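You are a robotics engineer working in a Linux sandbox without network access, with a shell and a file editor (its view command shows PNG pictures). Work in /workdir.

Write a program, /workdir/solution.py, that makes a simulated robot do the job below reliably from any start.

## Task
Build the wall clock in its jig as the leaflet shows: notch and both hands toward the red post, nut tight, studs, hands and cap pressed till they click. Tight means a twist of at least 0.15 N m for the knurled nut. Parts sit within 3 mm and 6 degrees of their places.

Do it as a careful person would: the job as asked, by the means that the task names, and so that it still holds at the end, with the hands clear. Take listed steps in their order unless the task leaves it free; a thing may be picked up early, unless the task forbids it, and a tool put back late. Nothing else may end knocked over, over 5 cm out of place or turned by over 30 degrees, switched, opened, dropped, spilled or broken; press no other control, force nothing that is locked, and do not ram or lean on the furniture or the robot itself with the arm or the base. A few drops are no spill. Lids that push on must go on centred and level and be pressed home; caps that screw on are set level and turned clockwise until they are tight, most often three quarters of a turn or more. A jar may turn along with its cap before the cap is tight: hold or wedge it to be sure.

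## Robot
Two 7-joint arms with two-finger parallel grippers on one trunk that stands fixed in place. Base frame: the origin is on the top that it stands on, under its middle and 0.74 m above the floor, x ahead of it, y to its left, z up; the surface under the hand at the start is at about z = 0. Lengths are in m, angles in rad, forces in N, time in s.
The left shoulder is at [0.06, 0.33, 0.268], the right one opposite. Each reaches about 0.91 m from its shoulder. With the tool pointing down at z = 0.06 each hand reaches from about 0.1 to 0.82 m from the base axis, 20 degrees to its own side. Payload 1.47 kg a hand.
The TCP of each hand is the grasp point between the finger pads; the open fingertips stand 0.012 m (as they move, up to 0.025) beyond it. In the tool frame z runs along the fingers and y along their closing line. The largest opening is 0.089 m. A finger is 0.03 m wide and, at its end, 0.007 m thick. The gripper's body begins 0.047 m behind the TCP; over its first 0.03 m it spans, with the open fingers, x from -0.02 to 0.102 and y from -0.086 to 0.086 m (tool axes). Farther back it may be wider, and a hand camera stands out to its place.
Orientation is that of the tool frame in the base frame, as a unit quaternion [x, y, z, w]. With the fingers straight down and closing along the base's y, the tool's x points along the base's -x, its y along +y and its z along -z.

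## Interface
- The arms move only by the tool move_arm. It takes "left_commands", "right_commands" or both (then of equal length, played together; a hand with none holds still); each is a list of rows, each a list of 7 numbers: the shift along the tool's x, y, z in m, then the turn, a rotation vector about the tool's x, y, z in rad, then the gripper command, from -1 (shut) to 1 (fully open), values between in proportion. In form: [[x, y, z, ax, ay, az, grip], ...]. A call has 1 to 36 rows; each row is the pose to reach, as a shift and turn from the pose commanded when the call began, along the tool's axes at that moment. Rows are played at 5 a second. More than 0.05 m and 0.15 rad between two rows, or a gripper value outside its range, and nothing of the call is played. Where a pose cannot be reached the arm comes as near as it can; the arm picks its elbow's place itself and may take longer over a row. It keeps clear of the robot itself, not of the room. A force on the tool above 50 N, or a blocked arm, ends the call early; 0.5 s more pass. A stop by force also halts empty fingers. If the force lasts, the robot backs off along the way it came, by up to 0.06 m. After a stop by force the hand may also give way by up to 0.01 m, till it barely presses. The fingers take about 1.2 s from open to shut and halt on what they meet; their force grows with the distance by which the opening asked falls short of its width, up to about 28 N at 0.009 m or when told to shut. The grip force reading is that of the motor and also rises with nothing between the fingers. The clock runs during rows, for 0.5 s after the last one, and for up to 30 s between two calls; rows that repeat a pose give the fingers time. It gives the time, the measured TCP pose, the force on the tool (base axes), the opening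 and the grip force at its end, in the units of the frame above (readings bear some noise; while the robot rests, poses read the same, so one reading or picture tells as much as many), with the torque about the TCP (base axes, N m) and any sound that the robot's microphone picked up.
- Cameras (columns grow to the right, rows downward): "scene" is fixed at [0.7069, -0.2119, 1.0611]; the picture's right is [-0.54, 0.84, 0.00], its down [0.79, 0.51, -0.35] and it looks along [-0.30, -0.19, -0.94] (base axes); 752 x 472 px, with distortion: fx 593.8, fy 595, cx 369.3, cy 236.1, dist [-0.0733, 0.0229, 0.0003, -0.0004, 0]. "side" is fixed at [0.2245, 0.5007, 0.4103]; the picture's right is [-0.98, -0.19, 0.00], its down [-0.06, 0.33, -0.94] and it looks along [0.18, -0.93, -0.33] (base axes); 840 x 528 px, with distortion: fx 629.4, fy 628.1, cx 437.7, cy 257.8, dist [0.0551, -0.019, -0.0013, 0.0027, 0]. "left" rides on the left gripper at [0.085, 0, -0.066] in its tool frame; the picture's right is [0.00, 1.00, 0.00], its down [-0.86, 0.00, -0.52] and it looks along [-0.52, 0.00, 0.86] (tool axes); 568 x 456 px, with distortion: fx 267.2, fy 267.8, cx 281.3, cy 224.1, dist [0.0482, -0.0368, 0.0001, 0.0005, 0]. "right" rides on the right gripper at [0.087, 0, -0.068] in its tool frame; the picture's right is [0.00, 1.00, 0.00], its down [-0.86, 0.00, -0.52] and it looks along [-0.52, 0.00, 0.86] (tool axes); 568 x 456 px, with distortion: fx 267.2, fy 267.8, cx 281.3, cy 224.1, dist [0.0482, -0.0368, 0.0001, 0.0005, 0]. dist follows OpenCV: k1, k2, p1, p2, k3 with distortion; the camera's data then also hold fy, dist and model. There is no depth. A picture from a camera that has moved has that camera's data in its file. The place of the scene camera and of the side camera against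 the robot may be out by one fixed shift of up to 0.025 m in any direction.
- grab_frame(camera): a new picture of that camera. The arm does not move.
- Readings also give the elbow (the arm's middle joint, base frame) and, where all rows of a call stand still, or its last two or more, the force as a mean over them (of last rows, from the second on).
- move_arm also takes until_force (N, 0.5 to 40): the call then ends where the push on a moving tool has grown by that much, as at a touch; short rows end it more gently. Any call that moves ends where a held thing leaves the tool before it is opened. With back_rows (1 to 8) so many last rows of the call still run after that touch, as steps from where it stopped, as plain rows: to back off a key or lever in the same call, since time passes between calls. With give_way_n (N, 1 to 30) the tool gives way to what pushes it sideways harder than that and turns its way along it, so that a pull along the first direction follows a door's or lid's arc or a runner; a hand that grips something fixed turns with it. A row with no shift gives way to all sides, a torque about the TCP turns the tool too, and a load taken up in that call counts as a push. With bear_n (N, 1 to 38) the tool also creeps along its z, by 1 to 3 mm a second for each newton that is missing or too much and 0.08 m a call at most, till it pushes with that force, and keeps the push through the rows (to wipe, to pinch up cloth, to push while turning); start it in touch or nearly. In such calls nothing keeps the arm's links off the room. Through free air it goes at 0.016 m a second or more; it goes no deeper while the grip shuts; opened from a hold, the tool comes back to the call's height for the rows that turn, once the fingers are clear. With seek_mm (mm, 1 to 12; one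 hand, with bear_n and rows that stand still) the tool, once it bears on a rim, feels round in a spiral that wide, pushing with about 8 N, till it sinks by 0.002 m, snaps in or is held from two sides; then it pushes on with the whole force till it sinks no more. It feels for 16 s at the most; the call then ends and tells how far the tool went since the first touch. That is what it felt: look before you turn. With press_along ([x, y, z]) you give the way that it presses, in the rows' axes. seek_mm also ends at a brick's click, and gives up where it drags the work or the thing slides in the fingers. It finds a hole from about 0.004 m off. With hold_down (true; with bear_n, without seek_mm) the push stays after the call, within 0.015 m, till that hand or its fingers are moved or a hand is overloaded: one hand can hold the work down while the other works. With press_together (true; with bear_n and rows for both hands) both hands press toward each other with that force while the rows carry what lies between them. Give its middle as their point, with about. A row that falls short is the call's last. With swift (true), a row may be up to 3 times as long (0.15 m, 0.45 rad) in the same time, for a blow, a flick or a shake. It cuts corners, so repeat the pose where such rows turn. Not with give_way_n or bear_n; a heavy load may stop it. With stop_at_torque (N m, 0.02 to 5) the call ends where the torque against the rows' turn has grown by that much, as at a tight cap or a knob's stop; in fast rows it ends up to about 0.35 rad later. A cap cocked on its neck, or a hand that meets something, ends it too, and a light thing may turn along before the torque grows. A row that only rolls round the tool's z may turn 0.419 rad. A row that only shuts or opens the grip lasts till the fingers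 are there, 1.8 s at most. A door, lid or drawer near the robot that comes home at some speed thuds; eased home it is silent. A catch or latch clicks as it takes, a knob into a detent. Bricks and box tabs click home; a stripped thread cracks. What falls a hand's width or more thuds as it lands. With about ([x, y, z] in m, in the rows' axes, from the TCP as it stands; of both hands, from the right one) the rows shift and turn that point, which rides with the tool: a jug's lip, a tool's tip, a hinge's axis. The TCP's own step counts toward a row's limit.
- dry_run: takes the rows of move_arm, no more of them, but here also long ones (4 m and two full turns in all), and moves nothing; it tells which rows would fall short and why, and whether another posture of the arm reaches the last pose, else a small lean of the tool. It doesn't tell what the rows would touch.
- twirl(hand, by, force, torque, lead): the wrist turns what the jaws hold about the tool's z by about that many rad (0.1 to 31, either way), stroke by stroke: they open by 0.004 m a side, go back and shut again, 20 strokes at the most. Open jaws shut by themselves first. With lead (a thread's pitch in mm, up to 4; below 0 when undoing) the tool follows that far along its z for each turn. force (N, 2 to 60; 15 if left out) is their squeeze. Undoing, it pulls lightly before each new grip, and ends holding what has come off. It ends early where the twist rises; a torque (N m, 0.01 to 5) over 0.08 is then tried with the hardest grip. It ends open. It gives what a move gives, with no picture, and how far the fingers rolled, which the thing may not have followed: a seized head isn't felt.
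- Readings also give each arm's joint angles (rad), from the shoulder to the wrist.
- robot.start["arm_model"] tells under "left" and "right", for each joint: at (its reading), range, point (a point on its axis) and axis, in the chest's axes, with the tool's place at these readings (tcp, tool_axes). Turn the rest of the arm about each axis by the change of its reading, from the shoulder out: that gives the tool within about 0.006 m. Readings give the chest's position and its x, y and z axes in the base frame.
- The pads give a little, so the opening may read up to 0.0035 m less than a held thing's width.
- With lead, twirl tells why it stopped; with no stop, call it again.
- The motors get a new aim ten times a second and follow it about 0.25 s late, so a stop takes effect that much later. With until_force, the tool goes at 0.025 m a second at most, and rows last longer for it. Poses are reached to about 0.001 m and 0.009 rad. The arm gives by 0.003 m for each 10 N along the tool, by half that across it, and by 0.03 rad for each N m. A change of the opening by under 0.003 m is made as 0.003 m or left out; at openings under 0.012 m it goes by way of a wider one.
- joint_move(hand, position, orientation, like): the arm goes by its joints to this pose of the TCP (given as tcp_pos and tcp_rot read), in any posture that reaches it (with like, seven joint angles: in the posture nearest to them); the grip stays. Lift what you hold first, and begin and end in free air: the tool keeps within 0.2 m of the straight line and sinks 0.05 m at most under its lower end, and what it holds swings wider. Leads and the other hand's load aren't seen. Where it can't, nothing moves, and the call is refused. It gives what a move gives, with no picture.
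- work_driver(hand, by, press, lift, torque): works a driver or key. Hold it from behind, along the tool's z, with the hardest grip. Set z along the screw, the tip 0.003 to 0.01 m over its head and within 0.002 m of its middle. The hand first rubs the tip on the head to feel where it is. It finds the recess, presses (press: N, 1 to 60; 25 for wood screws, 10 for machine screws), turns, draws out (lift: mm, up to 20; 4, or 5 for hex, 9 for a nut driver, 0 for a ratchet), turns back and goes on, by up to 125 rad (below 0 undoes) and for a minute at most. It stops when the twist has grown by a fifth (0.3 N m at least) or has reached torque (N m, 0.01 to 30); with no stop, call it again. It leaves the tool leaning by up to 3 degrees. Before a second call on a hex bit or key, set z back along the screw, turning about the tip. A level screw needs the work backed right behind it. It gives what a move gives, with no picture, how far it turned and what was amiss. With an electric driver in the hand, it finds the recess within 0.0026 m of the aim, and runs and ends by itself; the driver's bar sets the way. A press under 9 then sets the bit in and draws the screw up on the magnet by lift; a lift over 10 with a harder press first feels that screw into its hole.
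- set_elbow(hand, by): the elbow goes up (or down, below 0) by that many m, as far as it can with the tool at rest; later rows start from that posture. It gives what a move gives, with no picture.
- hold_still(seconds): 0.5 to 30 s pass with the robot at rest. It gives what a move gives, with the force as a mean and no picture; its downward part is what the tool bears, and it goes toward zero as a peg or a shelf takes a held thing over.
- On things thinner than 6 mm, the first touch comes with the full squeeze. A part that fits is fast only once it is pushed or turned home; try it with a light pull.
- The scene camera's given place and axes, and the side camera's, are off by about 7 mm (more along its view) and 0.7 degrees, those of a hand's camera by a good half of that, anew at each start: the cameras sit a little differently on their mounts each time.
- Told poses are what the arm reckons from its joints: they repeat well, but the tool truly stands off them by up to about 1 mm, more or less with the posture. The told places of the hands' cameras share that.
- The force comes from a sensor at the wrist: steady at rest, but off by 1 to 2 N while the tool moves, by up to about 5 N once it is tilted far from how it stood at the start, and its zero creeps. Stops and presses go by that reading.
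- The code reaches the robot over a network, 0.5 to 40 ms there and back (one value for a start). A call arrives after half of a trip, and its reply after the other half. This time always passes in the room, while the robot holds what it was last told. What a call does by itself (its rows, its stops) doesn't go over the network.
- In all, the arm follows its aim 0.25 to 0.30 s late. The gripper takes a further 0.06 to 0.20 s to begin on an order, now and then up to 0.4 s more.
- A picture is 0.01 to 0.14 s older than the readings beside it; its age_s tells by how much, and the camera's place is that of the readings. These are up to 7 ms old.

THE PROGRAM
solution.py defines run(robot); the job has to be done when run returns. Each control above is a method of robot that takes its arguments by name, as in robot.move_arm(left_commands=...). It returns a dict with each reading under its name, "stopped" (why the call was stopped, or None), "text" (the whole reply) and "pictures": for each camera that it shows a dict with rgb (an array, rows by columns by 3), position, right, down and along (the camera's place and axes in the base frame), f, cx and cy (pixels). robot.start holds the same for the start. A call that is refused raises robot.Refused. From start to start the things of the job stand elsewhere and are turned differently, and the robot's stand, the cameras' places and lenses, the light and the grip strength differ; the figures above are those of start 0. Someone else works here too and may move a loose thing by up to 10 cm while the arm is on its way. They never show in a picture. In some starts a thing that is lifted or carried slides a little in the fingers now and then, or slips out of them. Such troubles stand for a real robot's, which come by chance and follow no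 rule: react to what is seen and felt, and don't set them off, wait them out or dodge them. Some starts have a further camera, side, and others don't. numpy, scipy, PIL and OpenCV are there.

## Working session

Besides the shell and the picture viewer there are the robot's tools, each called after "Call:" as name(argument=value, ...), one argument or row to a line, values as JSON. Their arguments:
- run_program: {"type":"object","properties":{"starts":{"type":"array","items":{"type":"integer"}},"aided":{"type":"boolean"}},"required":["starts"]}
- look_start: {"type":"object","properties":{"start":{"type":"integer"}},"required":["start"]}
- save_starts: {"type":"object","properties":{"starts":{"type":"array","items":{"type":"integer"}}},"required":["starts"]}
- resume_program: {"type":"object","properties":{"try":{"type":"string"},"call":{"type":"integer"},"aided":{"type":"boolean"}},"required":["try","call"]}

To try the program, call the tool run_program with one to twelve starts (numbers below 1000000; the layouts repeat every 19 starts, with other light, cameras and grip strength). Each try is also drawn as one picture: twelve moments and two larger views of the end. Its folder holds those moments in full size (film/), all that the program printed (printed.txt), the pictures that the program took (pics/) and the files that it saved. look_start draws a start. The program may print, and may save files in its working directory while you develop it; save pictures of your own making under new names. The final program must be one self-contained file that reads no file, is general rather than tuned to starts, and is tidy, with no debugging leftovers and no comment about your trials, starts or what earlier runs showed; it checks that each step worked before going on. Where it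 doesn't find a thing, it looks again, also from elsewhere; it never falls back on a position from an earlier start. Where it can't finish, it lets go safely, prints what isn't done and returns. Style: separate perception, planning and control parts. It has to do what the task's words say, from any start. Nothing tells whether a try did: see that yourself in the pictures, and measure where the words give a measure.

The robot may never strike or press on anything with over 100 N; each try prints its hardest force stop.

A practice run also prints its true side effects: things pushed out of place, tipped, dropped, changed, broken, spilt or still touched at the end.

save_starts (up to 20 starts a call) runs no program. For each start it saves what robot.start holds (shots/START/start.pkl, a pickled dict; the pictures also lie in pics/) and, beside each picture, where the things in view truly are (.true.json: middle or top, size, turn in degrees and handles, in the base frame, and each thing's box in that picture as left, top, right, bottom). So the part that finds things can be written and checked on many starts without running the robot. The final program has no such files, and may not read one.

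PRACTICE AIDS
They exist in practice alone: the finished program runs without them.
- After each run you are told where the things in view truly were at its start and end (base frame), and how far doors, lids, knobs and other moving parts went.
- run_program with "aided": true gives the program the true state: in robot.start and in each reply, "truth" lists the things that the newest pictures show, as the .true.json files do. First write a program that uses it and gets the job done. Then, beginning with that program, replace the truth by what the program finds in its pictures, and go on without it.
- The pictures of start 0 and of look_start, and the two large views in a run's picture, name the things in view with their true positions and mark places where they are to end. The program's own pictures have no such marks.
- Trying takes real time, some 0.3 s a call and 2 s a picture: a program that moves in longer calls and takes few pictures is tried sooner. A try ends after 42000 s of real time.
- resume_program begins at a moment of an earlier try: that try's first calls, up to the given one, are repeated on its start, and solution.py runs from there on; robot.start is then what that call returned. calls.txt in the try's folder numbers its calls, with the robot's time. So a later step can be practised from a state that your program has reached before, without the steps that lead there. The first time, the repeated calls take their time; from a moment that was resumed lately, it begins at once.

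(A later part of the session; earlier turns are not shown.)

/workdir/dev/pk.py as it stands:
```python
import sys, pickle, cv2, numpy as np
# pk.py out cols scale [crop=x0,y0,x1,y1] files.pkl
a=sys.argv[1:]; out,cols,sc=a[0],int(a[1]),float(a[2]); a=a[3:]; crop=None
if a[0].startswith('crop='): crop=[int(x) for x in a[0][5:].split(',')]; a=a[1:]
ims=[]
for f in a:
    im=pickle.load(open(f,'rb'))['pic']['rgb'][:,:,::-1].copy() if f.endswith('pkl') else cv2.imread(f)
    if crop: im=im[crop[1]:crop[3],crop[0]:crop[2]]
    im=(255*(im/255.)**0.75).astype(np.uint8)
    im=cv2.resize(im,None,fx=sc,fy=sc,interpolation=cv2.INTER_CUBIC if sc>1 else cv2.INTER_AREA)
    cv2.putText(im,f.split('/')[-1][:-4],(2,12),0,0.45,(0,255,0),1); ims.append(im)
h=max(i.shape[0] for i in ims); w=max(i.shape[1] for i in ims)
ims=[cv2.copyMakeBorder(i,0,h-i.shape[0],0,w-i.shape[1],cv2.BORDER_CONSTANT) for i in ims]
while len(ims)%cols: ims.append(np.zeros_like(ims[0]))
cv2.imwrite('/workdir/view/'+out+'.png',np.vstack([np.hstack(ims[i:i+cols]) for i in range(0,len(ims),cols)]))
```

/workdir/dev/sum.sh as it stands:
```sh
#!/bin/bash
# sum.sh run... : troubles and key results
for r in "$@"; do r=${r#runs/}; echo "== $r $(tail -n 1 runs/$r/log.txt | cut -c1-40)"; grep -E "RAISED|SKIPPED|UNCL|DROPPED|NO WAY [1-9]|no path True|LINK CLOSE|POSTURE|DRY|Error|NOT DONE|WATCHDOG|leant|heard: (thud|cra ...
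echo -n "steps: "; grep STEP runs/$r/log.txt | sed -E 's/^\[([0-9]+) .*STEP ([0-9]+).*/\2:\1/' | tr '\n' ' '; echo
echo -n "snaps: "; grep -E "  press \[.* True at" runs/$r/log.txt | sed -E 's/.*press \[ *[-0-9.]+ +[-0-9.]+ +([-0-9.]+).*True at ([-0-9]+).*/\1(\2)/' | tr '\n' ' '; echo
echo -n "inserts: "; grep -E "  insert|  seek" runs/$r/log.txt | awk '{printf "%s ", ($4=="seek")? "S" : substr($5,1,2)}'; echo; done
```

Call:
run_program(
  starts=[259,260,261,262,263,264,265,266,267,268,269,270],
)

```text
start 259: the program ran to its end; ended at 1236 s after 784 calls; force stops 0; side effects: none; picture: runs/065_start259/film.png
truly, at the start (base frame, m): steel hanger middle [0.26, -0.146, 0.023], turned 45.0 degrees; rubber washer middle [0.389, -0.276, 0.024], turned 135.0 degrees; poured clock face middle [0.674, -0.614, 0.043], turned 169.0 degrees; brass washer middle [0.352, -0.239, 0.023], turned 135.0 degrees; knurled nut middle [0.297, -0.383, 0.005], turned -118.0 degrees; hour stud middle [0.185, -0.069, 0.006], turned 63.0 degrees; hour stud middle [0.176, -0.108, 0.006], turned 161.0 degrees; hour stud middle [0.261, -0.361, 0.006], turned -6.0 degrees; hour stud middle [0.451, -0.279, 0.006], turned -154.0 degrees; short hour hand middle [0.33, -0.297, 0.026], turned 45.0 degrees; long minute hand middle [0.245, -0.212, 0.026], turned 45.0 degrees; white cap middle [0.292, -0.111, 0.02], turned -104.0 degrees; leaflet middle [0.325, -0.64, 0.133], turned 132.0 degrees; clock movement middle [0.499, -0.392, 0.075], turned 135.0 degrees; parts board middle [0.315, -0.209, 0.011], turned 135.0 degrees
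truly, at the end (base frame, m): steel hanger middle [0.483, -0.408, 0.062], turned 134.0 degrees; rubber washer middle [0.498, -0.392, 0.064], turned 96.0 degrees; poured clock face middle [0.499, -0.393, 0.069], turned 135.0 degrees; brass washer middle [0.499, -0.393, 0.072], turned 104.0 degrees; knurled nut middle [0.498, -0.393, 0.078], turned -111.0 degrees; hour stud middle [0.556, -0.336, 0.074], turned 82.0 degrees; hour stud middle [0.442, -0.336, 0.074], turned 96.0 degrees; hour stud middle [0.555, -0.45, 0.074], turned 91.0 degrees; hour stud middle [0.442, -0.449, 0.074], turned 59.0 degrees; short hour hand middle [0.486, -0.404, 0.089], turned 135.0 degrees; long minute hand middle [0.479, -0.411, 0.096], turned 135.0 degrees; white cap middle [0.498, -0.393, 0.106], turned -149.0 degrees; clock movement middle [0.498, -0.393, 0.075], turned 135.0 degrees; leaflet middle [0.325, -0.64, 0.133], turned 132.0 degrees; parts board middle [0.315, -0.208, 0.011], turned 135.0 degrees; drying stand middle [0.674, -0.614, 0.02], turned 169.0 degrees

start 260: the program ran to its end; ended at 1409 s after 892 calls; force stops 0; side effects: none; picture: runs/065_start260/film.png
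truly, at the start (base frame, m): steel hanger middle [0.147, 0.015, 0.023], turned 129.0 degrees; rubber washer middle [0.289, 0.13, 0.024], turned -141.0 degrees; poured clock face middle [0.47, 0.443, 0.043], turned -129.0 degrees; brass washer middle [0.249, 0.097, 0.023], turned -141.0 degrees; knurled nut middle [0.4, 0.213, 0.015], turned 147.0 degrees; hour stud middle [0.297, 0.402, 0.006], turned 173.0 degrees; hour stud middle [0.261, 0.304, 0.006], turned 56.0 degrees; hour stud middle [0.375, 0.125, 0.008], turned -119.0 degrees; hour stud middle [0.106, -0.12, 0.006], turned -22.0 degrees; short hour hand middle [0.305, 0.069, 0.026], turned 129.0 degrees; long minute hand middle [0.211, -0.006, 0.026], turned 129.0 degrees; white cap middle [0.414, 0.256, 0.016], turned -124.0 degrees; leaflet middle [0.549, 0.028, 0.133], turned -132.0 degrees; clock movement middle [0.357, 0.251, 0.075], turned -135.0 degrees; parts board middle [0.215, 0.063, 0.011], turned -141.0 degrees; white tip cap middle [0.664, 0.59, 0.025], turned -135.0 degrees
truly, at the end (base frame, m): steel hanger middle [0.371, 0.236, 0.062], turned -136.0 degrees; rubber washer middle [0.357, 0.251, 0.064], turned -106.0 degrees; poured clock face middle [0.357, 0.251, 0.068], turned -135.0 degrees; brass washer middle [0.357, 0.251, 0.072], turned -106.0 degrees; knurled nut middle [0.356, 0.251, 0.078], turned 160.0 degrees; hour stud middle [0.414, 0.307, 0.074], turned 66.0 degrees; hour stud middle [0.3, 0.308, 0.074], turned 40.0 degrees; hour stud middle [0.3, 0.195, 0.074], turned 10.0 degrees; hour stud middle [0.413, 0.194, 0.074], turned 44.0 degrees; short hour hand middle [0.368, 0.239, 0.089], turned -135.0 degrees; long minute hand middle [0.375, 0.232, 0.096], turned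 -135.0 degrees; white cap middle [0.356, 0.251, 0.106], turned -125.0 degrees; clock movement middle [0.356, 0.251, 0.075], turned -135.0 degrees; parts board middle [0.215, 0.063, 0.011], turned -141.0 degrees; drying stand middle [0.47, 0.443, 0.02], turned -129.0 degrees; leaflet middle [0.549, 0.028, 0.133], turned -132.0 degrees

start 261: the program ran to its end; ended at 1394 s after 914 calls; force stops 0; side effects: none; picture: runs/065_start261/film.png
truly, at the start (base frame, m): steel hanger middle [0.252, 0.153, 0.023], turned 135.0 degrees; rubber washer middle [0.382, 0.283, 0.024], turned -135.0 degrees; poured clock face middle [0.7, 0.595, 0.043], turned -137.0 degrees; brass washer middle [0.345, 0.246, 0.023], turned -135.0 degrees; knurled nut middle [0.458, 0.003, 0.005], turned 177.0 degrees; hour stud middle [0.188, 0.319, 0.006], turned -94.0 degrees; hour stud middle [0.199, 0.276, 0.006], turned -21.0 degrees; hour stud middle [0.465, 0.358, 0.016], turned 161.0 degrees; hour stud middle [0.503, 0.166, 0.006], turned 155.0 degrees; short hour hand middle [0.403, 0.224, 0.026], turned 135.0 degrees; long minute hand middle [0.319, 0.139, 0.026], turned 135.0 degrees; white cap middle [0.531, 0.236, 0.006], turned 6.0 degrees; parts board middle [0.315, 0.209, 0.011], turned -135.0 degrees; clock movement middle [0.499, 0.392, 0.075], turned -135.0 degrees; leaflet middle [0.708, 0.133, 0.133], turned -135.0 degrees
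truly, at the end (base frame, m): steel hanger middle [0.512, 0.378, 0.062], turned -136.0 degrees; rubber washer middle [0.498, 0.393, 0.064], turned -105.0 degrees; poured clock face middle [0.498, 0.393, 0.068], turned -135.0 degrees; brass washer middle [0.497, 0.393, 0.072], turned -106.0 degrees; knurled nut middle [0.498, 0.392, 0.078], turned -157.0 degrees; hour stud middle [0.442, 0.45, 0.074], turned 95.0 degrees; hour stud middle [0.555, 0.449, 0.074], turned -110.0 degrees; hour stud middle [0.554, 0.336, 0.074], turned 149.0 degrees; hour stud middle [0.441, 0.337, 0.074], turned -84.0 degrees; short hour hand middle [0.51, 0.381, 0.089], turned -134.0 degrees; long minute hand middle [0.517, 0.374, 0.096], turned -135.0 degrees; white cap middle [0.498, 0.392, 0.106], turned 21.0 degrees; clock movement middle [0.498, 0.392, 0.075], turned -135.0 degrees; parts board middle [0.315, 0.209, 0.011], turned -135.0 degrees; drying stand middle [0.7, 0.595, 0.02], turned -137.0 degrees; leaflet middle [0.708, 0.133, 0.133], turned -135.0 degrees

start 262: the program ran to its end; ended at 1450 s after 928 calls; force stops 0; side effects: none; picture: runs/065_start262/film.png
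truly, at the start (base frame, m): steel hanger middle [0.237, -0.195, 0.023], turned 38.0 degrees; rubber washer middle [0.349, -0.339, 0.024], turned 128.0 degrees; poured clock face middle [0.673, -0.604, 0.043], turned 100.0 degrees; brass washer middle [0.317, -0.298, 0.023], turned 128.0 degrees; knurled nut middle [0.182, -0.339, 0.005], turned -138.0 degrees; hour stud middle [0.432, -0.343, 0.006], turned 112.0 degrees; hour stud middle [0.473, -0.53, 0.006], turned -35.0 degrees; hour stud middle [0.466, -0.08, 0.006], turned 55.0 degrees; hour stud middle [0.527, -0.224, 0.006], turned -79.0 degrees; short hour hand middle [0.288, -0.354, 0.026], turned 38.0 degrees; long minute hand middle [0.214, -0.259, 0.026], turned 38.0 degrees; white cap middle [0.289, -0.276, 0.02], turned 179.0 degrees; leaflet middle [0.374, -0.705, 0.133], turned 128.0 degrees; clock movement middle [0.463, -0.428, 0.075], turned 135.0 degrees; parts board middle [0.284, -0.264, 0.011], turned 128.0 degrees; drying stand middle [0.673, -0.604, 0.02], turned 100.0 degrees
truly, at the end (base frame, m): steel hanger middle [0.448, -0.443, 0.062], turned 133.0 degrees; rubber washer middle [0.463, -0.428, 0.064], turned 103.0 degrees; poured clock face middle [0.464, -0.428, 0.068], turned 135.0 degrees; brass washer middle [0.463, -0.429, 0.072], turned 103.0 degrees; knurled nut middle [0.463, -0.428, 0.078], turned -145.0 degrees; hour stud middle [0.407, -0.371, 0.074], turned 88.0 degrees; hour stud middle [0.52, -0.372, 0.074], turned 144.0 degrees; hour stud middle [0.52, -0.485, 0.074], turned 78.0 degrees; hour stud middle [0.407, -0.484, 0.074], turned 52.0 degrees; short hour hand middle [0.451, -0.44, 0.089], turned 134.0 degrees; long minute hand middle [0.444, -0.447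, 0.096], turned 135.0 degrees; white cap middle [0.463, -0.428, 0.106], turned 120.0 degrees; clock movement middle [0.463, -0.428, 0.075], turned 135.0 degrees; parts board middle [0.284, -0.264, 0.011], turned 128.0 degrees; leaflet middle [0.374, -0.705, 0.133], turned 128.0 degrees; drying stand middle [0.673, -0.604, 0.02], turned 100.0 degrees

start 263: the program ran to its end; ended at 1445 s after 948 calls; force stops 0; side effects: none; picture: runs/065_start263/film.png
truly, at the start (base frame, m): steel hanger middle [0.228, 0.187, 0.023], turned 139.0 degrees; rubber washer middle [0.348, 0.325, 0.024], turned -131.0 degrees; poured clock face middle [0.593, 0.708, 0.043], turned -114.0 degrees; brass washer middle [0.314, 0.286, 0.023], turned -131.0 degrees; knurled nut middle [0.385, 0.518, 0.005], turned -153.0 degrees; hour stud middle [0.395, 0.363, 0.006], turned 67.0 degrees; hour stud middle [0.405, 0.436, 0.006], turned 112.0 degrees; hour stud middle [0.238, 0.432, 0.006], turned -22.0 degrees; hour stud middle [0.429, 0.134, 0.006], turned 62.0 degrees; short hour hand middle [0.374, 0.267, 0.026], turned 139.0 degrees; long minute hand middle [0.295, 0.177, 0.026], turned 139.0 degrees; white cap middle [0.17, 0.365, 0.006], turned -127.0 degrees; clock movement middle [0.499, 0.463, 0.075], turned -135.0 degrees; parts board middle [0.286, 0.246, 0.011], turned -131.0 degrees
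truly, at the end (base frame, m): steel hanger middle [0.514, 0.448, 0.062], turned -136.0 degrees; rubber washer middle [0.498, 0.463, 0.064], turned -105.0 degrees; poured clock face middle [0.498, 0.463, 0.068], turned -135.0 degrees; brass washer middle [0.498, 0.463, 0.072], turned -108.0 degrees; knurled nut middle [0.498, 0.463, 0.078], turned 159.0 degrees; hour stud middle [0.442, 0.52, 0.074], turned 9.0 degrees; hour stud middle [0.442, 0.407, 0.074], turned 35.0 degrees; hour stud middle [0.555, 0.52, 0.074], turned -87.0 degrees; hour stud middle [0.555, 0.407, 0.074], turned -90.0 degrees; short hour hand middle [0.51, 0.451, 0.089], turned -135.0 degrees; long minute hand middle [0.517, 0.444, 0.096], turned -135.0 degrees; white cap middle [0.498, 0.463, 0.106], turned -104.0 degrees; clock movement middle [0.498, 0.463, 0.075], turned -135.0 degrees; drying stand middle [0.593, 0.708, 0.02], turned -114.0 degrees; parts board middle [0.286, 0.246, 0.011], turned -131.0 degrees; leaflet middle [0.759, 0.27, 0.133], turned -143.0 degrees

start 264: the program ran to its end; ended at 1385 s after 888 calls; force stops 0; side effects: none; picture: runs/065_start264/film.png
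truly, at the start (base frame, m): steel hanger middle [0.189, -0.146, 0.023], turned 45.0 degrees; rubber washer middle [0.318, -0.276, 0.024], turned 135.0 degrees; poured clock face middle [0.645, -0.452, 0.043], turned 171.0 degrees; brass washer middle [0.281, -0.239, 0.023], turned 135.0 degrees; knurled nut middle [0.218, -0.308, 0.012], turned -19.0 degrees; hour stud middle [0.524, -0.327, 0.006], turned -161.0 degrees; hour stud middle [0.382, -0.458, 0.016], turned 86.0 degrees; hour stud middle [0.113, -0.25, 0.006], turned 24.0 degrees; hour stud middle [0.472, -0.128, 0.006], turned 107.0 degrees; short hour hand middle [0.259, -0.297, 0.026], turned 45.0 degrees; long minute hand middle [0.174, -0.212, 0.026], turned 45.0 degrees; white cap middle [0.364, -0.029, 0.006], turned 36.0 degrees; clock movement middle [0.428, -0.392, 0.075], turned 135.0 degrees; leaflet middle [0.22, -0.601, 0.133], turned 133.0 degrees; parts board middle [0.244, -0.209, 0.011], turned 135.0 degrees
truly, at the end (base frame, m): steel hanger middle [0.414, -0.407, 0.062], turned 135.0 degrees; rubber washer middle [0.428, -0.392, 0.064], turned 104.0 degrees; poured clock face middle [0.428, -0.392, 0.068], turned 135.0 degrees; brass washer middle [0.428, -0.392, 0.072], turned 104.0 degrees; knurled nut middle [0.428, -0.392, 0.078], turned -54.0 degrees; hour stud middle [0.485, -0.448, 0.074], turned 55.0 degrees; hour stud middle [0.371, -0.336, 0.074], turned 33.0 degrees; hour stud middle [0.484, -0.335, 0.074], turned 32.0 degrees; hour stud middle [0.372, -0.449, 0.074], turned 86.0 degrees; short hour hand middle [0.416, -0.404, 0.089], turned 135.0 degrees; long minute hand middle [0.409, -0.411, 0.096], turned 135.0 degrees; white cap middle [0.428, -0.392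, 0.106], turned -9.0 degrees; clock movement middle [0.428, -0.392, 0.075], turned 135.0 degrees; parts board middle [0.244, -0.209, 0.011], turned 135.0 degrees; drying stand middle [0.645, -0.452, 0.02], turned 171.0 degrees; leaflet middle [0.22, -0.601, 0.133], turned 133.0 degrees

start 265: the program ran to its end; ended at 1406 s after 899 calls; force stops 0; side effects: none; picture: runs/065_start265/film.png
truly, at the start (base frame, m): steel hanger middle [0.278, -0.175, 0.023], turned 47.0 degrees; rubber washer middle [0.412, -0.299, 0.024], turned 137.0 degrees; poured clock face middle [0.678, -0.588, 0.043], turned 140.0 degrees; brass washer middle [0.374, -0.263, 0.023], turned 137.0 degrees; knurled nut middle [0.387, -0.377, 0.012], turned 145.0 degrees; hour stud middle [0.248, -0.074, 0.006], turned 101.0 degrees; hour stud middle [0.653, -0.196, 0.006], turned 4.0 degrees; hour stud middle [0.518, -0.097, 0.006], turned -98.0 degrees; hour stud middle [0.297, -0.349, 0.006], turned 119.0 degrees; short hour hand middle [0.354, -0.323, 0.026], turned 47.0 degrees; long minute hand middle [0.266, -0.241, 0.026], turned 47.0 degrees; white cap middle [0.65, -0.394, 0.006], turned 76.0 degrees; leaflet middle [0.267, -0.604, 0.133], turned 121.0 degrees; clock movement middle [0.534, -0.428, 0.075], turned 135.0 degrees; parts board middle [0.335, -0.235, 0.011], turned 137.0 degrees; drying stand middle [0.678, -0.588, 0.02], turned 140.0 degrees
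truly, at the end (base frame, m): steel hanger middle [0.52, -0.442, 0.062], turned 135.0 degrees; rubber washer middle [0.534, -0.427, 0.064], turned 134.0 degrees; poured clock face middle [0.535, -0.427, 0.068], turned 135.0 degrees; brass washer middle [0.534, -0.427, 0.072], turned 135.0 degrees; knurled nut middle [0.534, -0.427, 0.078], turned 70.0 degrees; hour stud middle [0.478, -0.37, 0.074], turned 91.0 degrees; hour stud middle [0.591, -0.483, 0.074], turned 84.0 degrees; hour stud middle [0.478, -0.484, 0.074], turned 88.0 degrees; hour stud middle [0.591, -0.37, 0.074], turned 97.0 degrees; short hour hand middle [0.523, -0.439, 0.089], turned 136.0 degrees; long minute hand middle [0.515, -0.446, 0.096], turned 135.0 degrees; white cap middle [0.534, -0.427, 0.106], turned 76.0 degrees; clock movement middle [0.534, -0.427, 0.075], turned 135.0 degrees; drying stand middle [0.678, -0.588, 0.02], turned 140.0 degrees; parts board middle [0.336, -0.234, 0.011], turned 138.0 degrees; leaflet middle [0.267, -0.604, 0.133], turned 121.0 degrees

start 266: the program ran to its end; ended at 516 s after 367 calls; force stops 0; side effects: none; picture: runs/065_start266/film.png
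truly, at the start (base frame, m): steel hanger middle [0.224, -0.14, 0.023], turned 45.0 degrees; rubber washer middle [0.354, -0.269, 0.024], turned 135.0 degrees; poured clock face middle [0.636, -0.592, 0.043], turned 104.0 degrees; brass washer middle [0.317, -0.233, 0.023], turned 135.0 degrees; knurled nut middle [0.146, -0.051, 0.005], turned 89.0 degrees; hour stud middle [0.417, -0.111, 0.006], turned -117.0 degrees; hour stud middle [0.334, -0.421, 0.006], turned 151.0 degrees; hour stud middle [0.52, -0.253, 0.006], turned 13.0 degrees; hour stud middle [0.257, -0.405, 0.006], turned -51.0 degrees; short hour hand middle [0.295, -0.291, 0.026], turned 45.0 degrees; long minute hand middle [0.21, -0.207, 0.026], turned 45.0 degrees; white cap middle [0.196, -0.318, 0.006], turned 131.0 degrees; leaflet middle [0.268, -0.664, 0.133], turned 144.0 degrees; clock movement middle [0.463, -0.428, 0.075], turned 135.0 degrees; parts board middle [0.28, -0.202, 0.011], turned 135.0 degrees
truly, at the end (base frame, m): steel hanger middle [0.449, -0.442, 0.062], turned 134.0 degrees; rubber washer middle [0.463, -0.427, 0.064], turned 81.0 degrees; poured clock face middle [0.463, -0.426, 0.074], turned 134.0 degrees; brass washer middle [0.317, -0.233, 0.023], turned 135.0 degrees; knurled nut middle [0.146, -0.051, 0.005], turned 89.0 degrees; hour stud middle [0.417, -0.111, 0.006], turned -117.0 degrees; hour stud middle [0.48, -0.217, 0.006], turned 45.0 degrees; hour stud middle [0.52, -0.253, 0.006], turned 13.0 degrees; hour stud middle [0.257, -0.405, 0.006], turned -51.0 degrees; short hour hand middle [0.295, -0.291, 0.026], turned 45.0 degrees; long minute hand middle [0.21, -0.207, 0.026], turned 45.0 degrees; white cap middle [0.196, -0.318, 0.006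], turned 131.0 degrees; clock movement middle [0.463, -0.427, 0.075], turned 135.0 degrees; leaflet middle [0.268, -0.664, 0.133], turned 144.0 degrees; drying stand middle [0.636, -0.592, 0.02], turned 104.0 degrees; parts board middle [0.28, -0.202, 0.011], turned 135.0 degrees
Not done: the clock face: the face does not lie on its seat
Not done: the brass washer
Not done: putting the nut on
Not done: tightening the nut
Not done: hour stud 1
Not done: hour stud 2
Not done: hour stud 3
Not done: hour stud 4
Not done: the hour hand
Not done: the minute hand
Not done: the cap

start 267: the program ran to its end; ended at 1356 s after 885 calls; force stops 0; side effects: none; picture: runs/065_start267/film.png
truly, at the start (base frame, m): steel hanger middle [0.229, -0.164, 0.023], turned 42.0 degrees; rubber washer middle [0.352, -0.3, 0.024], turned 132.0 degrees; poured clock face middle [0.731, -0.55, 0.043], turned 132.0 degrees; brass washer middle [0.317, -0.261, 0.023], turned 132.0 degrees; knurled nut middle [0.403, -0.488, 0.005], turned -80.0 degrees; hour stud middle [0.566, -0.3, 0.006], turned -127.0 degrees; hour stud middle [0.283, -0.004, 0.006], turned 178.0 degrees; hour stud middle [0.381, -0.38, 0.006], turned 47.0 degrees; hour stud middle [0.291, -0.107, 0.008], turned 39.0 degrees; short hour hand middle [0.292, -0.318, 0.026], turned 42.0 degrees; long minute hand middle [0.211, -0.229, 0.026], turned 42.0 degrees; white cap middle [0.56, -0.501, 0.006], turned -92.0 degrees; leaflet middle [0.332, -0.659, 0.133], turned 137.0 degrees; clock movement middle [0.499, -0.392, 0.075], turned 135.0 degrees; parts board middle [0.281, -0.229, 0.011], turned 132.0 degrees; drying stand middle [0.731, -0.55, 0.02], turned 132.0 degrees
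truly, at the end (base frame, m): steel hanger middle [0.484, -0.407, 0.062], turned 134.0 degrees; rubber washer middle [0.498, -0.392, 0.064], turned 103.0 degrees; poured clock face middle [0.499, -0.392, 0.068], turned 135.0 degrees; brass washer middle [0.499, -0.393, 0.072], turned 104.0 degrees; knurled nut middle [0.498, -0.392, 0.078], turned -74.0 degrees; hour stud middle [0.442, -0.448, 0.074], turned 70.0 degrees; hour stud middle [0.555, -0.449, 0.074], turned 93.0 degrees; hour stud middle [0.442, -0.335, 0.074], turned 119.0 degrees; hour stud middle [0.556, -0.336, 0.074], turned 97.0 degrees; short hour hand middle [0.487, -0.404, 0.089], turned 135.0 degrees; long minute hand middle [0.48, -0.411, 0.096], turned 135.0 degrees; white cap middle [0.498, -0.392, 0.106], turned -107.0 degrees; clock movement middle [0.498, -0.392, 0.075], turned 135.0 degrees; leaflet middle [0.332, -0.659, 0.133], turned 137.0 degrees; parts board middle [0.281, -0.229, 0.011], turned 132.0 degrees; drying stand middle [0.731, -0.55, 0.02], turned 132.0 degrees

start 268: the program ran to its end; ended at 1513 s after 990 calls; force stops 0; side effects: none; picture: runs/065_start268/film.png
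truly, at the start (base frame, m): steel hanger middle [0.134, 0.032, 0.023], turned 132.0 degrees; rubber washer middle [0.269, 0.155, 0.024], turned -138.0 degrees; poured clock face middle [0.401, 0.435, 0.043], turned -130.0 degrees; brass washer middle [0.231, 0.12, 0.023], turned -138.0 degrees; knurled nut middle [0.258, 0.331, 0.005], turned -144.0 degrees; hour stud middle [0.424, 0.337, 0.006], turned 133.0 degrees; hour stud middle [0.366, 0.06, 0.006], turned 159.0 degrees; hour stud middle [0.184, -0.103, 0.006], turned 81.0 degrees; hour stud middle [0.177, 0.287, 0.006], turned 67.0 degrees; short hour hand middle [0.288, 0.095, 0.026], turned 132.0 degrees; long minute hand middle [0.199, 0.014, 0.026], turned 132.0 degrees; white cap middle [0.459, 0.296, 0.006], turned 39.0 degrees; leaflet middle [0.567, 0.048, 0.133], turned -136.0 degrees; drying stand middle [0.402, 0.435, 0.02], turned -130.0 degrees; clock movement middle [0.357, 0.251, 0.075], turned -135.0 degrees; white tip cap middle [0.665, 0.59, 0.025], turned -135.0 degrees
truly, at the end (base frame, m): steel hanger middle [0.372, 0.236, 0.062], turned -136.0 degrees; rubber washer middle [0.356, 0.251, 0.064], turned -104.0 degrees; poured clock face middle [0.357, 0.251, 0.068], turned -135.0 degrees; brass washer middle [0.357, 0.251, 0.072], turned -106.0 degrees; knurled nut middle [0.357, 0.251, 0.078], turned 65.0 degrees; hour stud middle [0.3, 0.194, 0.074], turned 10.0 degrees; hour stud middle [0.413, 0.195, 0.074], turned 60.0 degrees; hour stud middle [0.413, 0.308, 0.074], turned -99.0 degrees; hour stud middle [0.3, 0.307, 0.074], turned 106.0 degrees; short hour hand middle [0.368, 0.239, 0.089], turned -135.0 degrees; long minute hand middle [0.375, 0.233, 0.096], turned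 -135.0 degrees; white cap middle [0.357, 0.251, 0.106], turned 23.0 degrees; clock movement middle [0.357, 0.251, 0.075], turned -135.0 degrees; drying stand middle [0.402, 0.435, 0.02], turned -130.0 degrees; parts board middle [0.199, 0.084, 0.011], turned -138.0 degrees; leaflet middle [0.567, 0.048, 0.133], turned -136.0 degrees

start 269: the program ran to its end; ended at 1286 s after 837 calls; force stops 0; side effects: none; picture: runs/065_start269/film.png
truly, at the start (base frame, m): steel hanger middle [0.217, 0.189, 0.023], turned 135.0 degrees; rubber washer middle [0.346, 0.318, 0.024], turned -135.0 degrees; poured clock face middle [0.686, 0.567, 0.043], turned -132.0 degrees; brass washer middle [0.31, 0.282, 0.023], turned -135.0 degrees; knurled nut middle [0.377, 0.059, 0.005], turned -84.0 degrees; hour stud middle [0.351, 0.484, 0.006], turned 160.0 degrees; hour stud middle [0.294, 0.098, 0.006], turned 28.0 degrees; hour stud middle [0.163, 0.356, 0.006], turned -148.0 degrees; hour stud middle [0.34, 0.421, 0.006], turned -33.0 degrees; short hour hand middle [0.368, 0.259, 0.026], turned 135.0 degrees; long minute hand middle [0.283, 0.174, 0.026], turned 135.0 degrees; white cap middle [0.437, 0.222, 0.006], turned 162.0 degrees; clock movement middle [0.463, 0.428, 0.075], turned -135.0 degrees; drying stand middle [0.686, 0.567, 0.02], turned -132.0 degrees; parts board middle [0.279, 0.244, 0.011], turned -135.0 degrees; leaflet middle [0.674, 0.19, 0.133], turned -145.0 degrees
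truly, at the end (base frame, m): steel hanger middle [0.478, 0.413, 0.062], turned -135.0 degrees; rubber washer middle [0.463, 0.427, 0.064], turned -139.0 degrees; poured clock face middle [0.463, 0.428, 0.068], turned -135.0 degrees; brass washer middle [0.464, 0.427, 0.072], turned 133.0 degrees; knurled nut middle [0.463, 0.427, 0.078], turned -56.0 degrees; hour stud middle [0.407, 0.485, 0.074], turned 116.0 degrees; hour stud middle [0.52, 0.484, 0.074], turned 108.0 degrees; hour stud middle [0.406, 0.372, 0.074], turned 74.0 degrees; hour stud middle [0.519, 0.371, 0.074], turned 113.0 degrees; short hour hand middle [0.475, 0.416, 0.089], turned -135.0 degrees; long minute hand middle [0.482, 0.409, 0.096], turned -135.0 degrees; white cap middle [0.463, 0.427, 0.106], turned 178.0 degrees; clock movement middle [0.463, 0.427, 0.075], turned -135.0 degrees; parts board middle [0.279, 0.244, 0.011], turned -135.0 degrees; drying stand middle [0.686, 0.567, 0.02], turned -132.0 degrees; leaflet middle [0.674, 0.19, 0.133], turned -145.0 degrees

start 270: the program ran to its end; ended at 3160 s after 2522 calls; force stops 0; side effects: none; picture: runs/065_start270/film.png
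truly, at the start (base frame, m): steel hanger middle [0.252, 0.153, 0.023], turned 135.0 degrees; rubber washer middle [0.382, 0.283, 0.024], turned -135.0 degrees; poured clock face middle [0.603, 0.543, 0.043], turned -120.0 degrees; brass washer middle [0.345, 0.246, 0.023], turned -135.0 degrees; knurled nut middle [0.569, 0.292, 0.011], turned 152.0 degrees; hour stud middle [0.21, 0.096, 0.006], turned 74.0 degrees; hour stud middle [0.56, 0.366, 0.016], turned -178.0 degrees; hour stud middle [0.075, 0.138, 0.006], turned -109.0 degrees; hour stud middle [0.203, 0.412, 0.006], turned -74.0 degrees; short hour hand middle [0.403, 0.224, 0.026], turned 135.0 degrees; long minute hand middle [0.319, 0.139, 0.026], turned 135.0 degrees; white cap middle [0.47, 0.197, 0.006], turned -157.0 degrees; clock movement middle [0.499, 0.392, 0.075], turned -135.0 degrees; parts board middle [0.315, 0.209, 0.011], turned -135.0 degrees; drying stand middle [0.603, 0.543, 0.02], turned -120.0 degrees; leaflet middle [0.694, 0.183, 0.133], turned -146.0 degrees
truly, at the end (base frame, m): steel hanger middle [0.442, 0.202, 0.008], turned -23.0 degrees; rubber washer middle [0.382, 0.283, 0.024], turned -135.0 degrees; poured clock face middle [0.603, 0.543, 0.043], turned -120.0 degrees; brass washer middle [0.345, 0.246, 0.023], turned -135.0 degrees; knurled nut middle [0.696, 0.364, 0.005], turned -162.0 degrees; hour stud middle [0.21, 0.096, 0.006], turned 74.0 degrees; hour stud middle [0.693, 0.423, 0.006], turned -174.0 degrees; hour stud middle [0.075, 0.138, 0.006], turned -109.0 degrees; hour stud middle [0.203, 0.412, 0.006], turned -74.0 degrees; short hour hand middle [0.403, 0.228, 0.026], turned 136.0 degrees; long minute hand middle [0.319, 0.139, 0.026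], turned 135.0 degrees; white cap middle [0.47, 0.197, 0.006], turned -157.0 degrees; parts board middle [0.315, 0.209, 0.011], turned -135.0 degrees
Not done: the hanger: a hanger was not found
Not done: the rubber washer
Not done: the clock face
Not done: the brass washer
Not done: putting the nut on
Not done: tightening the nut
Not done: hour stud 1
Not done: hour stud 2
Not done: hour stud 3
Not done: hour stud 4
Not done: the hour hand
Not done: the minute hand
Not done: the cap
```

```bash
cd /workdir; bash dev/sum.sh runs/065_start* | grep -v "^steps\|^snaps\|^inserts" | cut -c1-260 | head -90; cat dev/seg.sh
```

```text
== 065_start259 [783 1236 2108] END
113 LINK CLOSE 2.85 solid 5 ball 5 [ 1.234 -0.527 -0.557 2.89 -0.403 0.754 1.831]
487 LINK CLOSE -9.14 solid 5 ball 5 [ 1.119 -0.531 0.035 2.985 0.026 0.693 -1.655]
488 LINK CLOSE -9.14 solid 5 ball 5 [ 1.119 -0.531 0.035 2.985 0.026 0.691 -1.655]
== 065_start260 [891 1408 2202] END
591 RAISED the stud has moved
== 065_start261 [913 1394 2182] END
285 POSTURE differs 0.341 [ 0.201 0.016 -0.339 2.251 0. 0.881 -0.403]
333 RAISED the stud has moved
418 NO WAY 36 0
422 NO WAY 18 0
813 POSTURE differs 0.271 [ 0.134 0.009 -0.278 2.26 0.002 0.873 2.215]
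859 RAISED the fingers met something above the cap
== 065_start262 [927 1450 2263] END
181 POSTURE differs 0.260 [ 0.009 -0.023 -0.257 2.19 0.063 1.204 0.248]
317 NO WAY 36 0
320 NO WAY 18 0
== 065_start263 [947 1445 2383] END
142 RAISED the stud slipped out of the fingers
143 DROPPED stud at [-224.5 -38.47 13.8 ]
370 RAISED the stud has moved
688 RAISED the stud slipped out of the fingers
689 DROPPED stud at [-147.8 9.79 95.93]
867 NO WAY 36 0
870 NO WAY 18 0
== 065_start264 [887 1385 2168] END
606 NO WAY 36 0
610 NO WAY 18 0
== 065_start265 [898 1406 2163] END
104 LINK CLOSE 0.42 solid 5 ball 5 [ 0.627 -0.482 -0.01 2.916 -0.007 0.707 1.368]
263 RAISED the clock face did not go on
816 POSTURE differs 0.250 [ 0.764 -0.035 -0.569 2.41 1.433 0.045 -1.276]
== 065_start266 [366 516 693] END
305 RAISED the face does not lie on its seat
311 RAISED the face does not lie on its seat
317 RAISED the face does not lie on its seat
323 RAISED the face does not lie on its seat
329 RAISED the face does not lie on its seat
335 RAISED the face does not lie on its seat
341 RAISED the face does not lie on its seat
347 RAISED the face does not lie on its seat
353 RAISED the face does not lie on its seat
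359 RAISED the face does not lie on its seat
365 RAISED the face does not lie on its seat
366 NOT DONE the clock face: the face does not lie on its seat
366 NOT DONE the brass washer
366 NOT DONE putting the nut on
366 NOT DONE tightening the nut
366 NOT DONE hour stud 1
366 NOT DONE hour stud 2
366 NOT DONE hour stud 3
366 NOT DONE hour stud 4
366 NOT DONE the hour hand
366 NOT DONE the minute hand
366 NOT DONE the cap
== 065_start267 [884 1356 2112] END
814 POSTURE differs 0.274 [-0.424 0.007 0.283 2.264 -0.003 0.873 -0.923]
834 POSTURE differs 0.272 [-0.386 0.012 0.29 2.171 -0.248 1.075 -1.009]
== 065_start268 [989 1513 2470] END
2 POSTURE differs 0.401 [ 0.204 -0.901 -0.421 1.456 -0.531 2.464 -2.871]
27 POSTURE differs 0.267 [-0.045 0.044 0.264 2.011 0.098 1.136 -1.922]
132 RAISED the arm found no way to the stud
140 RAISED the arm found no way to the stud
148 RAISED the arm found no way to the stud
156 RAISED the arm found no way to the stud
164 RAISED the arm found no way to the stud
172 RAISED the arm found no way to the stud
370 NO WAY 36 0
373 NO WAY 18 0
573 NO WAY 21 0
576 NO WAY 9 0
718 NO WAY 36 0
721 NO WAY 18 0
725 NO WAY 36 0
728 NO WAY 18 0
== 065_start269 [836 1286 2355] END
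487 NO WAY 35 0
491 NO WAY 18 0
== 065_start270 [2521 3160 2687] END
74 RAISED the stud has moved
159 POSTURE differs 0.486 [ 0.393 -0.241 -0.061 2.587 -0.023 0.794 1.894]
160 RAISED the hanger slipped out of the fingers
161 DROPPED hanger at [ 38.66 -184.81 109.78]
291 POSTURE differs 0.274 [ 0.204 -0.019 0.255 2.11 -0.014 0.897 0.119]
477 NO WAY 3 3
477 RAISED a hanger was not found
704 NO WAY 3 3
704 RAISED a hanger was not found
874 POSTURE differs 0.479 [ 0.845 -0.003 0.206 2.286 2.58 -0.623 1.227]
935 NO WAY 3 3
#!/bin/bash
# seg.sh run from to [all]: log lines between call numbers
awk -v a=$2 -v b=$3 '{n=substr($1,2)+0} n>=a && n<=b' runs/$1/log.txt | { if [ -z "$4" ]; then grep -v -E '^\[[0-9 ]+\]     (move_arm|joint_move|hold_still)|  press \[|survey 0'; else cat; fi; } | sed -E 's/^\[([0-9]+) [0-9]+ [0-9]+\] */\1 /; s/ +/ /g; s/([0-9]\.[0-9]{3})[0-9]+/\1/g; s/; the commanded pose.*//; s/the force on the tool changed by as much as was asked/touch/; s/minus expected: //' | cut -c1-${W:-170}
```

```bash
cd /workdir && grep -n "insert\|STEP\|TROUBLE\|dial\|held face\|in hand\|seated" runs/065_start266/log.txt | cut -c1-220 | head -60; ls runs/065_start266 | head -100 | tr '\n' ' '
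```

```text
1:[0 0 0] STEP 0 finding the jig and the parts
66:[56 74 125] STEP 1 making room
114:[105 168 263] STEP 2 measuring the shaft
120:[111 174 268] STEP 3 the hanger
144:[134 204 306]   insert hanger offset [-0.16 -0.24] -0.06 stop 85.05 True
150:[140 214 320]   insert hanger offset [-0.    0.22] -0.06 stop 84.55 True
156:[146 223 334]   insert hanger offset [0.42 0.08] -0.06 stop 84.25 True
165:[155 236 353]   insert hanger offset [-0.78  0.71] -0.06 stop 85.15 True
173:[163 248 371]   insert hanger offset [-0.71 -0.49] -0.06 stop 85.15 True
177:[167 255 381]   insert hanger offset [-0.14  0.78] -0.06 stop 84.65 True
182:[172 263 394]   insert hanger offset [ 0.14 -0.77] -0.06 stop 85.25 True
189:[179 274 409]   insert hanger offset [-0.5   0.01] -0.06 stop 85.05 True
195:[185 286 427]   insert hanger offset [0.71 0.22] -0.06 stop 65.95 True
203:[193 293 433] seated hanger [-0.86 -0.11 -0.17] [-0.1779 -0.2474  0.3392] 0.9746835443037974
204:[193 293 433] STEP 4 the rubber washer
231:[219 325 471]   insert rubber washer offset [-0.19 -0.08] 0.0 stop 85.96 True
244:[231 350 518] seated rubber washer [ 0.16 -0.71 -1.11] [-0. -0. -0.] 0.5645161290322581
245:[231 350 518] STEP 5 the clock face
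263:[250 377 545] held face [ 1.95 -0.23 -0.  ] -0.5480678769963648 0.7275541795665634 at [  1.41   1.04 121.86]
266:[252 383 551]   insert clock face offset [-0.04  0.21] 0.05 stop 84.85 True
272:[258 393 566]   insert clock face offset [ 0.03 -0.71] 0.05 stop 84.75 True
282:[268 406 582]   insert clock face offset [0.69 0.43] 0.13 stop 92.6 True
289:[275 417 595]   insert clock face offset [-1.5 -0.5] 0.13 stop 86.0 True
294:[280 426 605]   insert clock face offset [-0.88 -1.07] 0.05 stop 85.65 True
299:[285 435 617]   insert clock face offset [-1.5   0.48] 0.13 stop 80.88 True
310:[296 454 641]   insert clock face offset [-1.71  0.23] -0.79 stop 65.33 False
318:[305 465 650] dial [ 0.02 -0.71 77.88] [-0.4297 -2.6447 -0.7723] 0.696027633851468
320:[305 465 650] TROUBLE the face does not lie on its seat 
325:[311 470 654] dial [ 0.09 -0.97 77.9 ] [-0.2713 -2.6284 -0.7819] 0.7478411053540587
327:[311 470 654] TROUBLE the face does not lie on its seat 
332:[317 475 658] dial [ 0.13 -0.7  77.38] [-0.3487 -1.9927 -0.7275] 0.5674740484429066
334:[317 475 658] TROUBLE the face does not lie on its seat 
339:[323 480 662] dial [ 0.26 -0.9  77.73] [-0.1518 -2.4106 -0.734 ] 0.6718480138169257
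341:[323 480 662] TROUBLE the face does not lie on its seat 
346:[329 485 667] dial [ 0.14 -0.87 78.03] [-0.0088 -2.4501 -0.7873] 0.6655172413793103
348:[329 485 667] TROUBLE the face does not lie on its seat 
353:[335 490 671] dial [ 0.18 -0.69 77.91] [-0.3928 -2.581  -0.7489] 0.6839378238341969
355:[335 490 671] TROUBLE the face does not lie on its seat 
360:[341 495 676] dial [ 0.14 -0.78 77.99] [-0.298  -2.6487 -0.8272] 0.7365684575389948
362:[341 495 676] TROUBLE the face does not lie on its seat 
367:[347 500 680] dial [ 0.22 -0.79 78.05] [-0.2951 -2.6391 -0.7795] 0.7192374350086655
369:[347 500 680] TROUBLE the face does not lie on its seat 
374:[353 505 684] dial [-0.06 -0.8  77.93] [-0.2483 -2.5979 -0.7951] 0.6994818652849741
376:[353 505 684] TROUBLE the face does not lie on its seat 
381:[359 510 689] dial [ 0.18 -0.97 78.1 ] [-0.0117 -2.5855 -0.7875] 0.7177280550774526
383:[359 510 689] TROUBLE the face does not lie on its seat 
388:[365 515 693] dial [ 0.12 -0.94 77.85] [-0.3022 -2.6824 -0.8232] 0.7378472222222222
390:[365 515 693] TROUBLE the face does not lie on its seat 
0006_calibrate.pkl 0009_calibrate.pkl 0012_calibrate.pkl 0015_calibrate.pkl 0018_calibrate.pkl 0021_survey.pkl 0025_survey.pkl 0030_survey.pkl 0035_survey.pkl 0039_survey.pkl 0044_survey.pkl 0049_survey.pkl 0052_survey.pkl 0056_survey.pkl 0060_measure_face.pkl 0063_measure_face.pkl 0073_measure_face.pkl 0076_measure_face.pkl 0080_confirm.pkl 0083_confirm.pkl 0088_approach.pkl 0091_approach.pkl 0108_sight_shaft.pkl 0111_sight_shaft.pkl 0117_approach.pkl 0120_approach.pkl 0121_scene.pkl 0135_stopped.pkl 0141_stopped.pkl 0147_stopped.pkl 0156_stopped.pkl 0164_stopped.pkl 0168_stopped.pkl 0173_stopped.pkl 0180_stopped.pkl 0190_sight_shaft.pkl 0193_sight_shaft.pkl 0198_approach.pkl 0201_approach.pkl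 0202_scene.pkl 0215_check_load.pkl 0223_check_load.pkl 0228_sight_shaft.pkl 0231_sight_shaft.pkl 0234_measure_face.pkl 0237_measure_face.pkl 0238_scene.pkl 0250_heldface.pkl 0253_stopped.pkl 0259_stopped.pkl 0269_stopped.pkl 0276_stopped.pkl 0281_stopped.pkl 0286_stopped.pkl 0302_check_face.pkl 0305_check_face.pkl 0308_check_face.pkl 0311_check_face.pkl 0314_check_face.pkl 0317_check_face.pkl 0320_check_face.pkl 0323_check_face.pkl 0326_check_face.pkl 0329_check_face.pkl 0332_check_face.pkl 0335_check_face.pkl 0338_check_face.pkl 0341_check_face.pkl 0344_check_face.pkl 0347_check_face.pkl 0350_check_face.pkl 0353_check_face.pkl 0356_check_face.pkl 0359_check_face.pkl 0362_check_face.pkl 0365_check_face.pkl 0367_end.pkl calls.txt film film.png log.txt pics printed.txt solution.py state_01.pk state_02.pk state_03.pk state_04.pk state_05.pk 
```

```bash
cd /workdir && W=200 bash dev/seg.sh 065_start266 100 305 | head -60; W=200 bash dev/seg.sh 065_start266 258 302 all; python3 dev/pk.py a 2 1.0 runs/065_start266/0302_check_face.pkl runs/065_start266/0305_check_face.pkl runs/065_start266/0286_stopped.pkl runs/065_start266/0231_sight_shaft.pkl
```

```text
105 STEP 2 measuring the shaft
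111 shaft [ 0.03 0.32 -1.25] 0.844 2
111 STEP 3 the hanger
112 sighting ways 6
120 part hanger [-1.45 1.41 0.81] -0.228 0.954 lean 0.0 cost 7.197e-09 0.060
121 scene [-4.16 21.06 9.12] 0.052 0.858 0.858
123 take: touched False short 0.52
125 held [20.68 0.41 22.82] 20.0
134 insert hanger offset [-0.16 -0.24] -0.06 stop 85.05 True
140 insert hanger offset [-0. 0.22] -0.06 stop 84.55 True
146 insert hanger offset [0.42 0.08] -0.06 stop 84.25 True
155 insert hanger offset [-0.78 0.71] -0.06 stop 85.15 True
163 insert hanger offset [-0.71 -0.49] -0.06 stop 85.15 True
167 insert hanger offset [-0.14 0.78] -0.06 stop 84.65 True
172 insert hanger offset [ 0.14 -0.77] -0.06 stop 85.25 True
179 insert hanger offset [-0.5 0.01] -0.06 stop 85.05 True
185 insert hanger offset [0.71 0.22] -0.06 stop 65.95 True
193 shaft [-0.25 -0.23 -1.5 ] 0.820 2
193 seated hanger [-0.86 -0.11 -0.17] [-0.177 -0.247 0.339] 0.974
193 STEP 4 the rubber washer
194 sighting ways 6
201 part rubber washer [0.64 1.7 1.96] -3.303e-12 0.811 lean 0.0 cost 2.997e-08 0.042
202 scene [-4.08 21.17 9.55] 0.076 0.860 0.860
207 take: touched False short -0.38
209 held [ 0.05 -0.16 21.64] 19.2
215 rubber 0.719 0.058
219 insert rubber washer offset [-0.19 -0.08] 0.0 stop 85.96 True
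220 seek [2.74 0.56] 65.06
223 rubber 0.672 0.093
231 shaft [ 0.63 0.8 -1.2 ] 0.841 2
231 seated rubber washer [ 0.16 -0.71 -1.11] [-0. -0. -0.] 0.564
231 STEP 5 the clock face
237 face [ -8.07 243.07 46.04] [-0.034 0.195 20.591 ] 0.901
237 pinch 195.0 -1 [0.134 0.143 0.274 0.274 2.123 ]
238 scene [-4.15 21.07 9.25] 0.099 0.850 0.850
250 held face [ 1.95 -0.23 -0. ] -0.548 0.727 at [ 1.41 1.04 121.86]
252 insert clock face offset [-0.04 0.21] 0.05 stop 84.85 True
258 insert clock face offset [ 0.03 -0.71] 0.05 stop 84.75 True
268 insert clock face offset [0.69 0.43] 0.13 stop 92.6 True
275 insert clock face offset [-1.5 -0.5] 0.13 stop 86.0 True
280 insert clock face offset [-0.88 -1.07] 0.05 stop 85.65 True
285 insert clock face offset [-1.5 0.48] 0.13 stop 80.88 True
296 insert clock face offset [-1.71 0.23] -0.79 stop 65.33 False
305 dial [ 0.02 -0.71 77.88] [-0.429 -2.644 -0.772] 0.696
305 RAISED the face does not lie on its seat
305 TROUBLE the face does not lie on its seat 
258 move_arm {'until_force': 1.5} p [ 518.3 -330.8 87.6] OFF [ -0.22 -21.5 -0.27] 0.004 F [-0.3 1.6 -0.9] w 5.9 stopped in row 20 (right hand): touch
258 insert clock face offset [ 0.03 -0.71] 0.05 stop 84.75 True
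260 move_arm p [ 518.1 -331.2 111.3] F [-0.7 1.6 -1.5] w 5.9 
261 move_arm p [ 518.1 -331.7 112.5] F [ 0. 1.1 -1.1] w 5.9 
262 move_arm p [ 518.6 -332.5 111.7] F [-0.1 1.2 -1.1] w 5.9 
263 move_arm p [ 517.7 -331.6 112.1] F [-0.3 1. -1.2] w 5.9 
264 move_arm p [ 518.6 -332.1 112.2] F [-0.2 1.6 -1.1] w 5.9 
265 move_arm p [ 517.9 -332.6 111.7] F [-0.3 1.3 -1.3] w 5.9 
266 move_arm p [ 518.8 -332. 112.3] F [-0.3 1.2 -0.9] w 5.9 
267 move_arm p [ 518.5 -332.1 112. ] F [-0.4 1. -1.4] w 5.9 
268 move_arm {'until_force': 1.5} p [ 517.9 -331.6 95.1] OFF [ 0.01 -28.25 -0.27] 0.005 F [ 0.3 1.4 -0.5] w 5.9 stopped in row 14 (right hand): touch
268 insert clock face offset [0.69 0.43] 0.13 stop 92.6 True
270 move_arm p [ 517.9 -331.7 111.8] F [-0.5 1.5 -1.1] w 5.9 
271 move_arm p [ 519.9 -329.9 112.4] F [-0.4 1.3 -1. ] w 5.9 
272 move_arm p [ 518.7 -330.6 112.3] F [-0.3 1.2 -1. ] w 5.9 
273 move_arm p [ 520.6 -330.1 111.9] F [-0.4 1. -1.5] w 5.9 
274 move_arm p [ 519.4 -329.9 112.1] F [-0.2 1.6 -1.1] w 5.9 
275 move_arm {'until_force': 1.5} p [ 518.8 -330. 88.5] OFF [ 0.14 -21.75 0.16] 0.005 F [-0.5 0.9 -1.1] w 5.9 stopped in row 20 (right hand): touch
275 insert clock face offset [-1.5 -0.5] 0.13 stop 86.0 True
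277 move_arm p [ 519.1 -329.8 111.7] F [-0.2 1.2 -1.2] w 5.9 
278 move_arm p [ 518.6 -330.1 111.9] F [-0.1 1.5 -1.5] w 5.9 
279 move_arm p [ 518.7 -330. 111.9] F [-0.5 1.5 -1.3] w 5.9 
280 move_arm {'until_force': 1.5} p [ 519.2 -330.4 88.5] OFF [ -0.64 -21.9 -0.03] 0.005 F [-0.4 1.4 -1.1] w 5.9 stopped in row 20 (right hand): touch
280 insert clock face offset [-0.88 -1.07] 0.05 stop 85.65 True
282 move_arm p [ 519.5 -330.2 111.4] F [ 0.2 1.5 -1.4] w 5.9 
283 move_arm p [ 520.2 -330.6 111.9] F [-0.3 1.5 -1. ] w 5.9 
284 move_arm p [ 520.1 -330.6 111.5] F [-0.1 1.7 -1.6] w 5.9 
285 move_arm {'until_force': 1.5} p [ 520. -331.1 83.3] OFF [ -0.31 -16.03 0.29] 0.007 F [-0.1 1.7 -0.7] w 5.9 stopped in row 24 (right hand): touch
285 insert clock face offset [-1.5 0.48] 0.13 stop 80.88 True
287 move_arm p [ 520.3 -331.1 111.1] F [-0.7 1.3 -1.5] w 5.9 
288 move_arm p [ 521.7 -331.6 112.4] F [-0.4 1.4 -1.2] w 5.9 
289 move_arm p [ 521.7 -331.5 112.2] F [ 0. 1.3 -1.2] w 5.9 
290 move_arm p [ 521.8 -331.4 112.4] F [-0.3 1.4 -1.1] w 5.9 
291 move_arm p [ 521.2 -332.1 112.2] F [-0.4 1.3 -1.1] w 5.9 
292 move_arm p [ 521.6 -330.6 112.6] F [-0.1 1.2 -0.9] w 5.9 
293 move_arm p [ 521.6 -331.2 112.2] F [-0.5 1.1 -1. ] w 5.9 
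294 move_arm {'until_force': 1.5} p [ 521.2 -331.7 80. ] OFF [ -0.42 -12.64 0.34] 0.005 F [ 0.3 1.4 -0.3] w 5.9 stopped in row 27 (right hand): touch
295 move_arm {'until_force': 1.5} p [ 521.4 -331.8 79. ] OFF [ -0.65 -12.43 0.33] 0.005 F [0.2 1.2 0.2] w 5.9 stopped in row 3 (right hand): touch
296 move_arm {'until_force': 1.5} p [ 520.8 -331.5 67.3] F [0.3 1.1 1. ] w 6.5 
296 insert clock face offset [-1.71 0.23] -0.79 stop 65.33 False
297 move_arm p [ 520.7 -331.4 67.2] F [-0.4 0.8 -0.6] w 14.0 
298 move_arm p [ 534.8 -309.5 67.1] F [-0.3 1.2 0.2] w 14.0 
299 move_arm p [ 534.1 -309.1 136.9] F [-0.4 1.7 0. ] w 14.0 
300 joint_move p [ 479.4 -456. 210.9] F [0.4 0.3 0.1] w 14.0 
301 hold_still {'seconds': 0.5} p [ 479.6 -456. 211.1] F [0.6 0.4 0. ] w 14.0 
```

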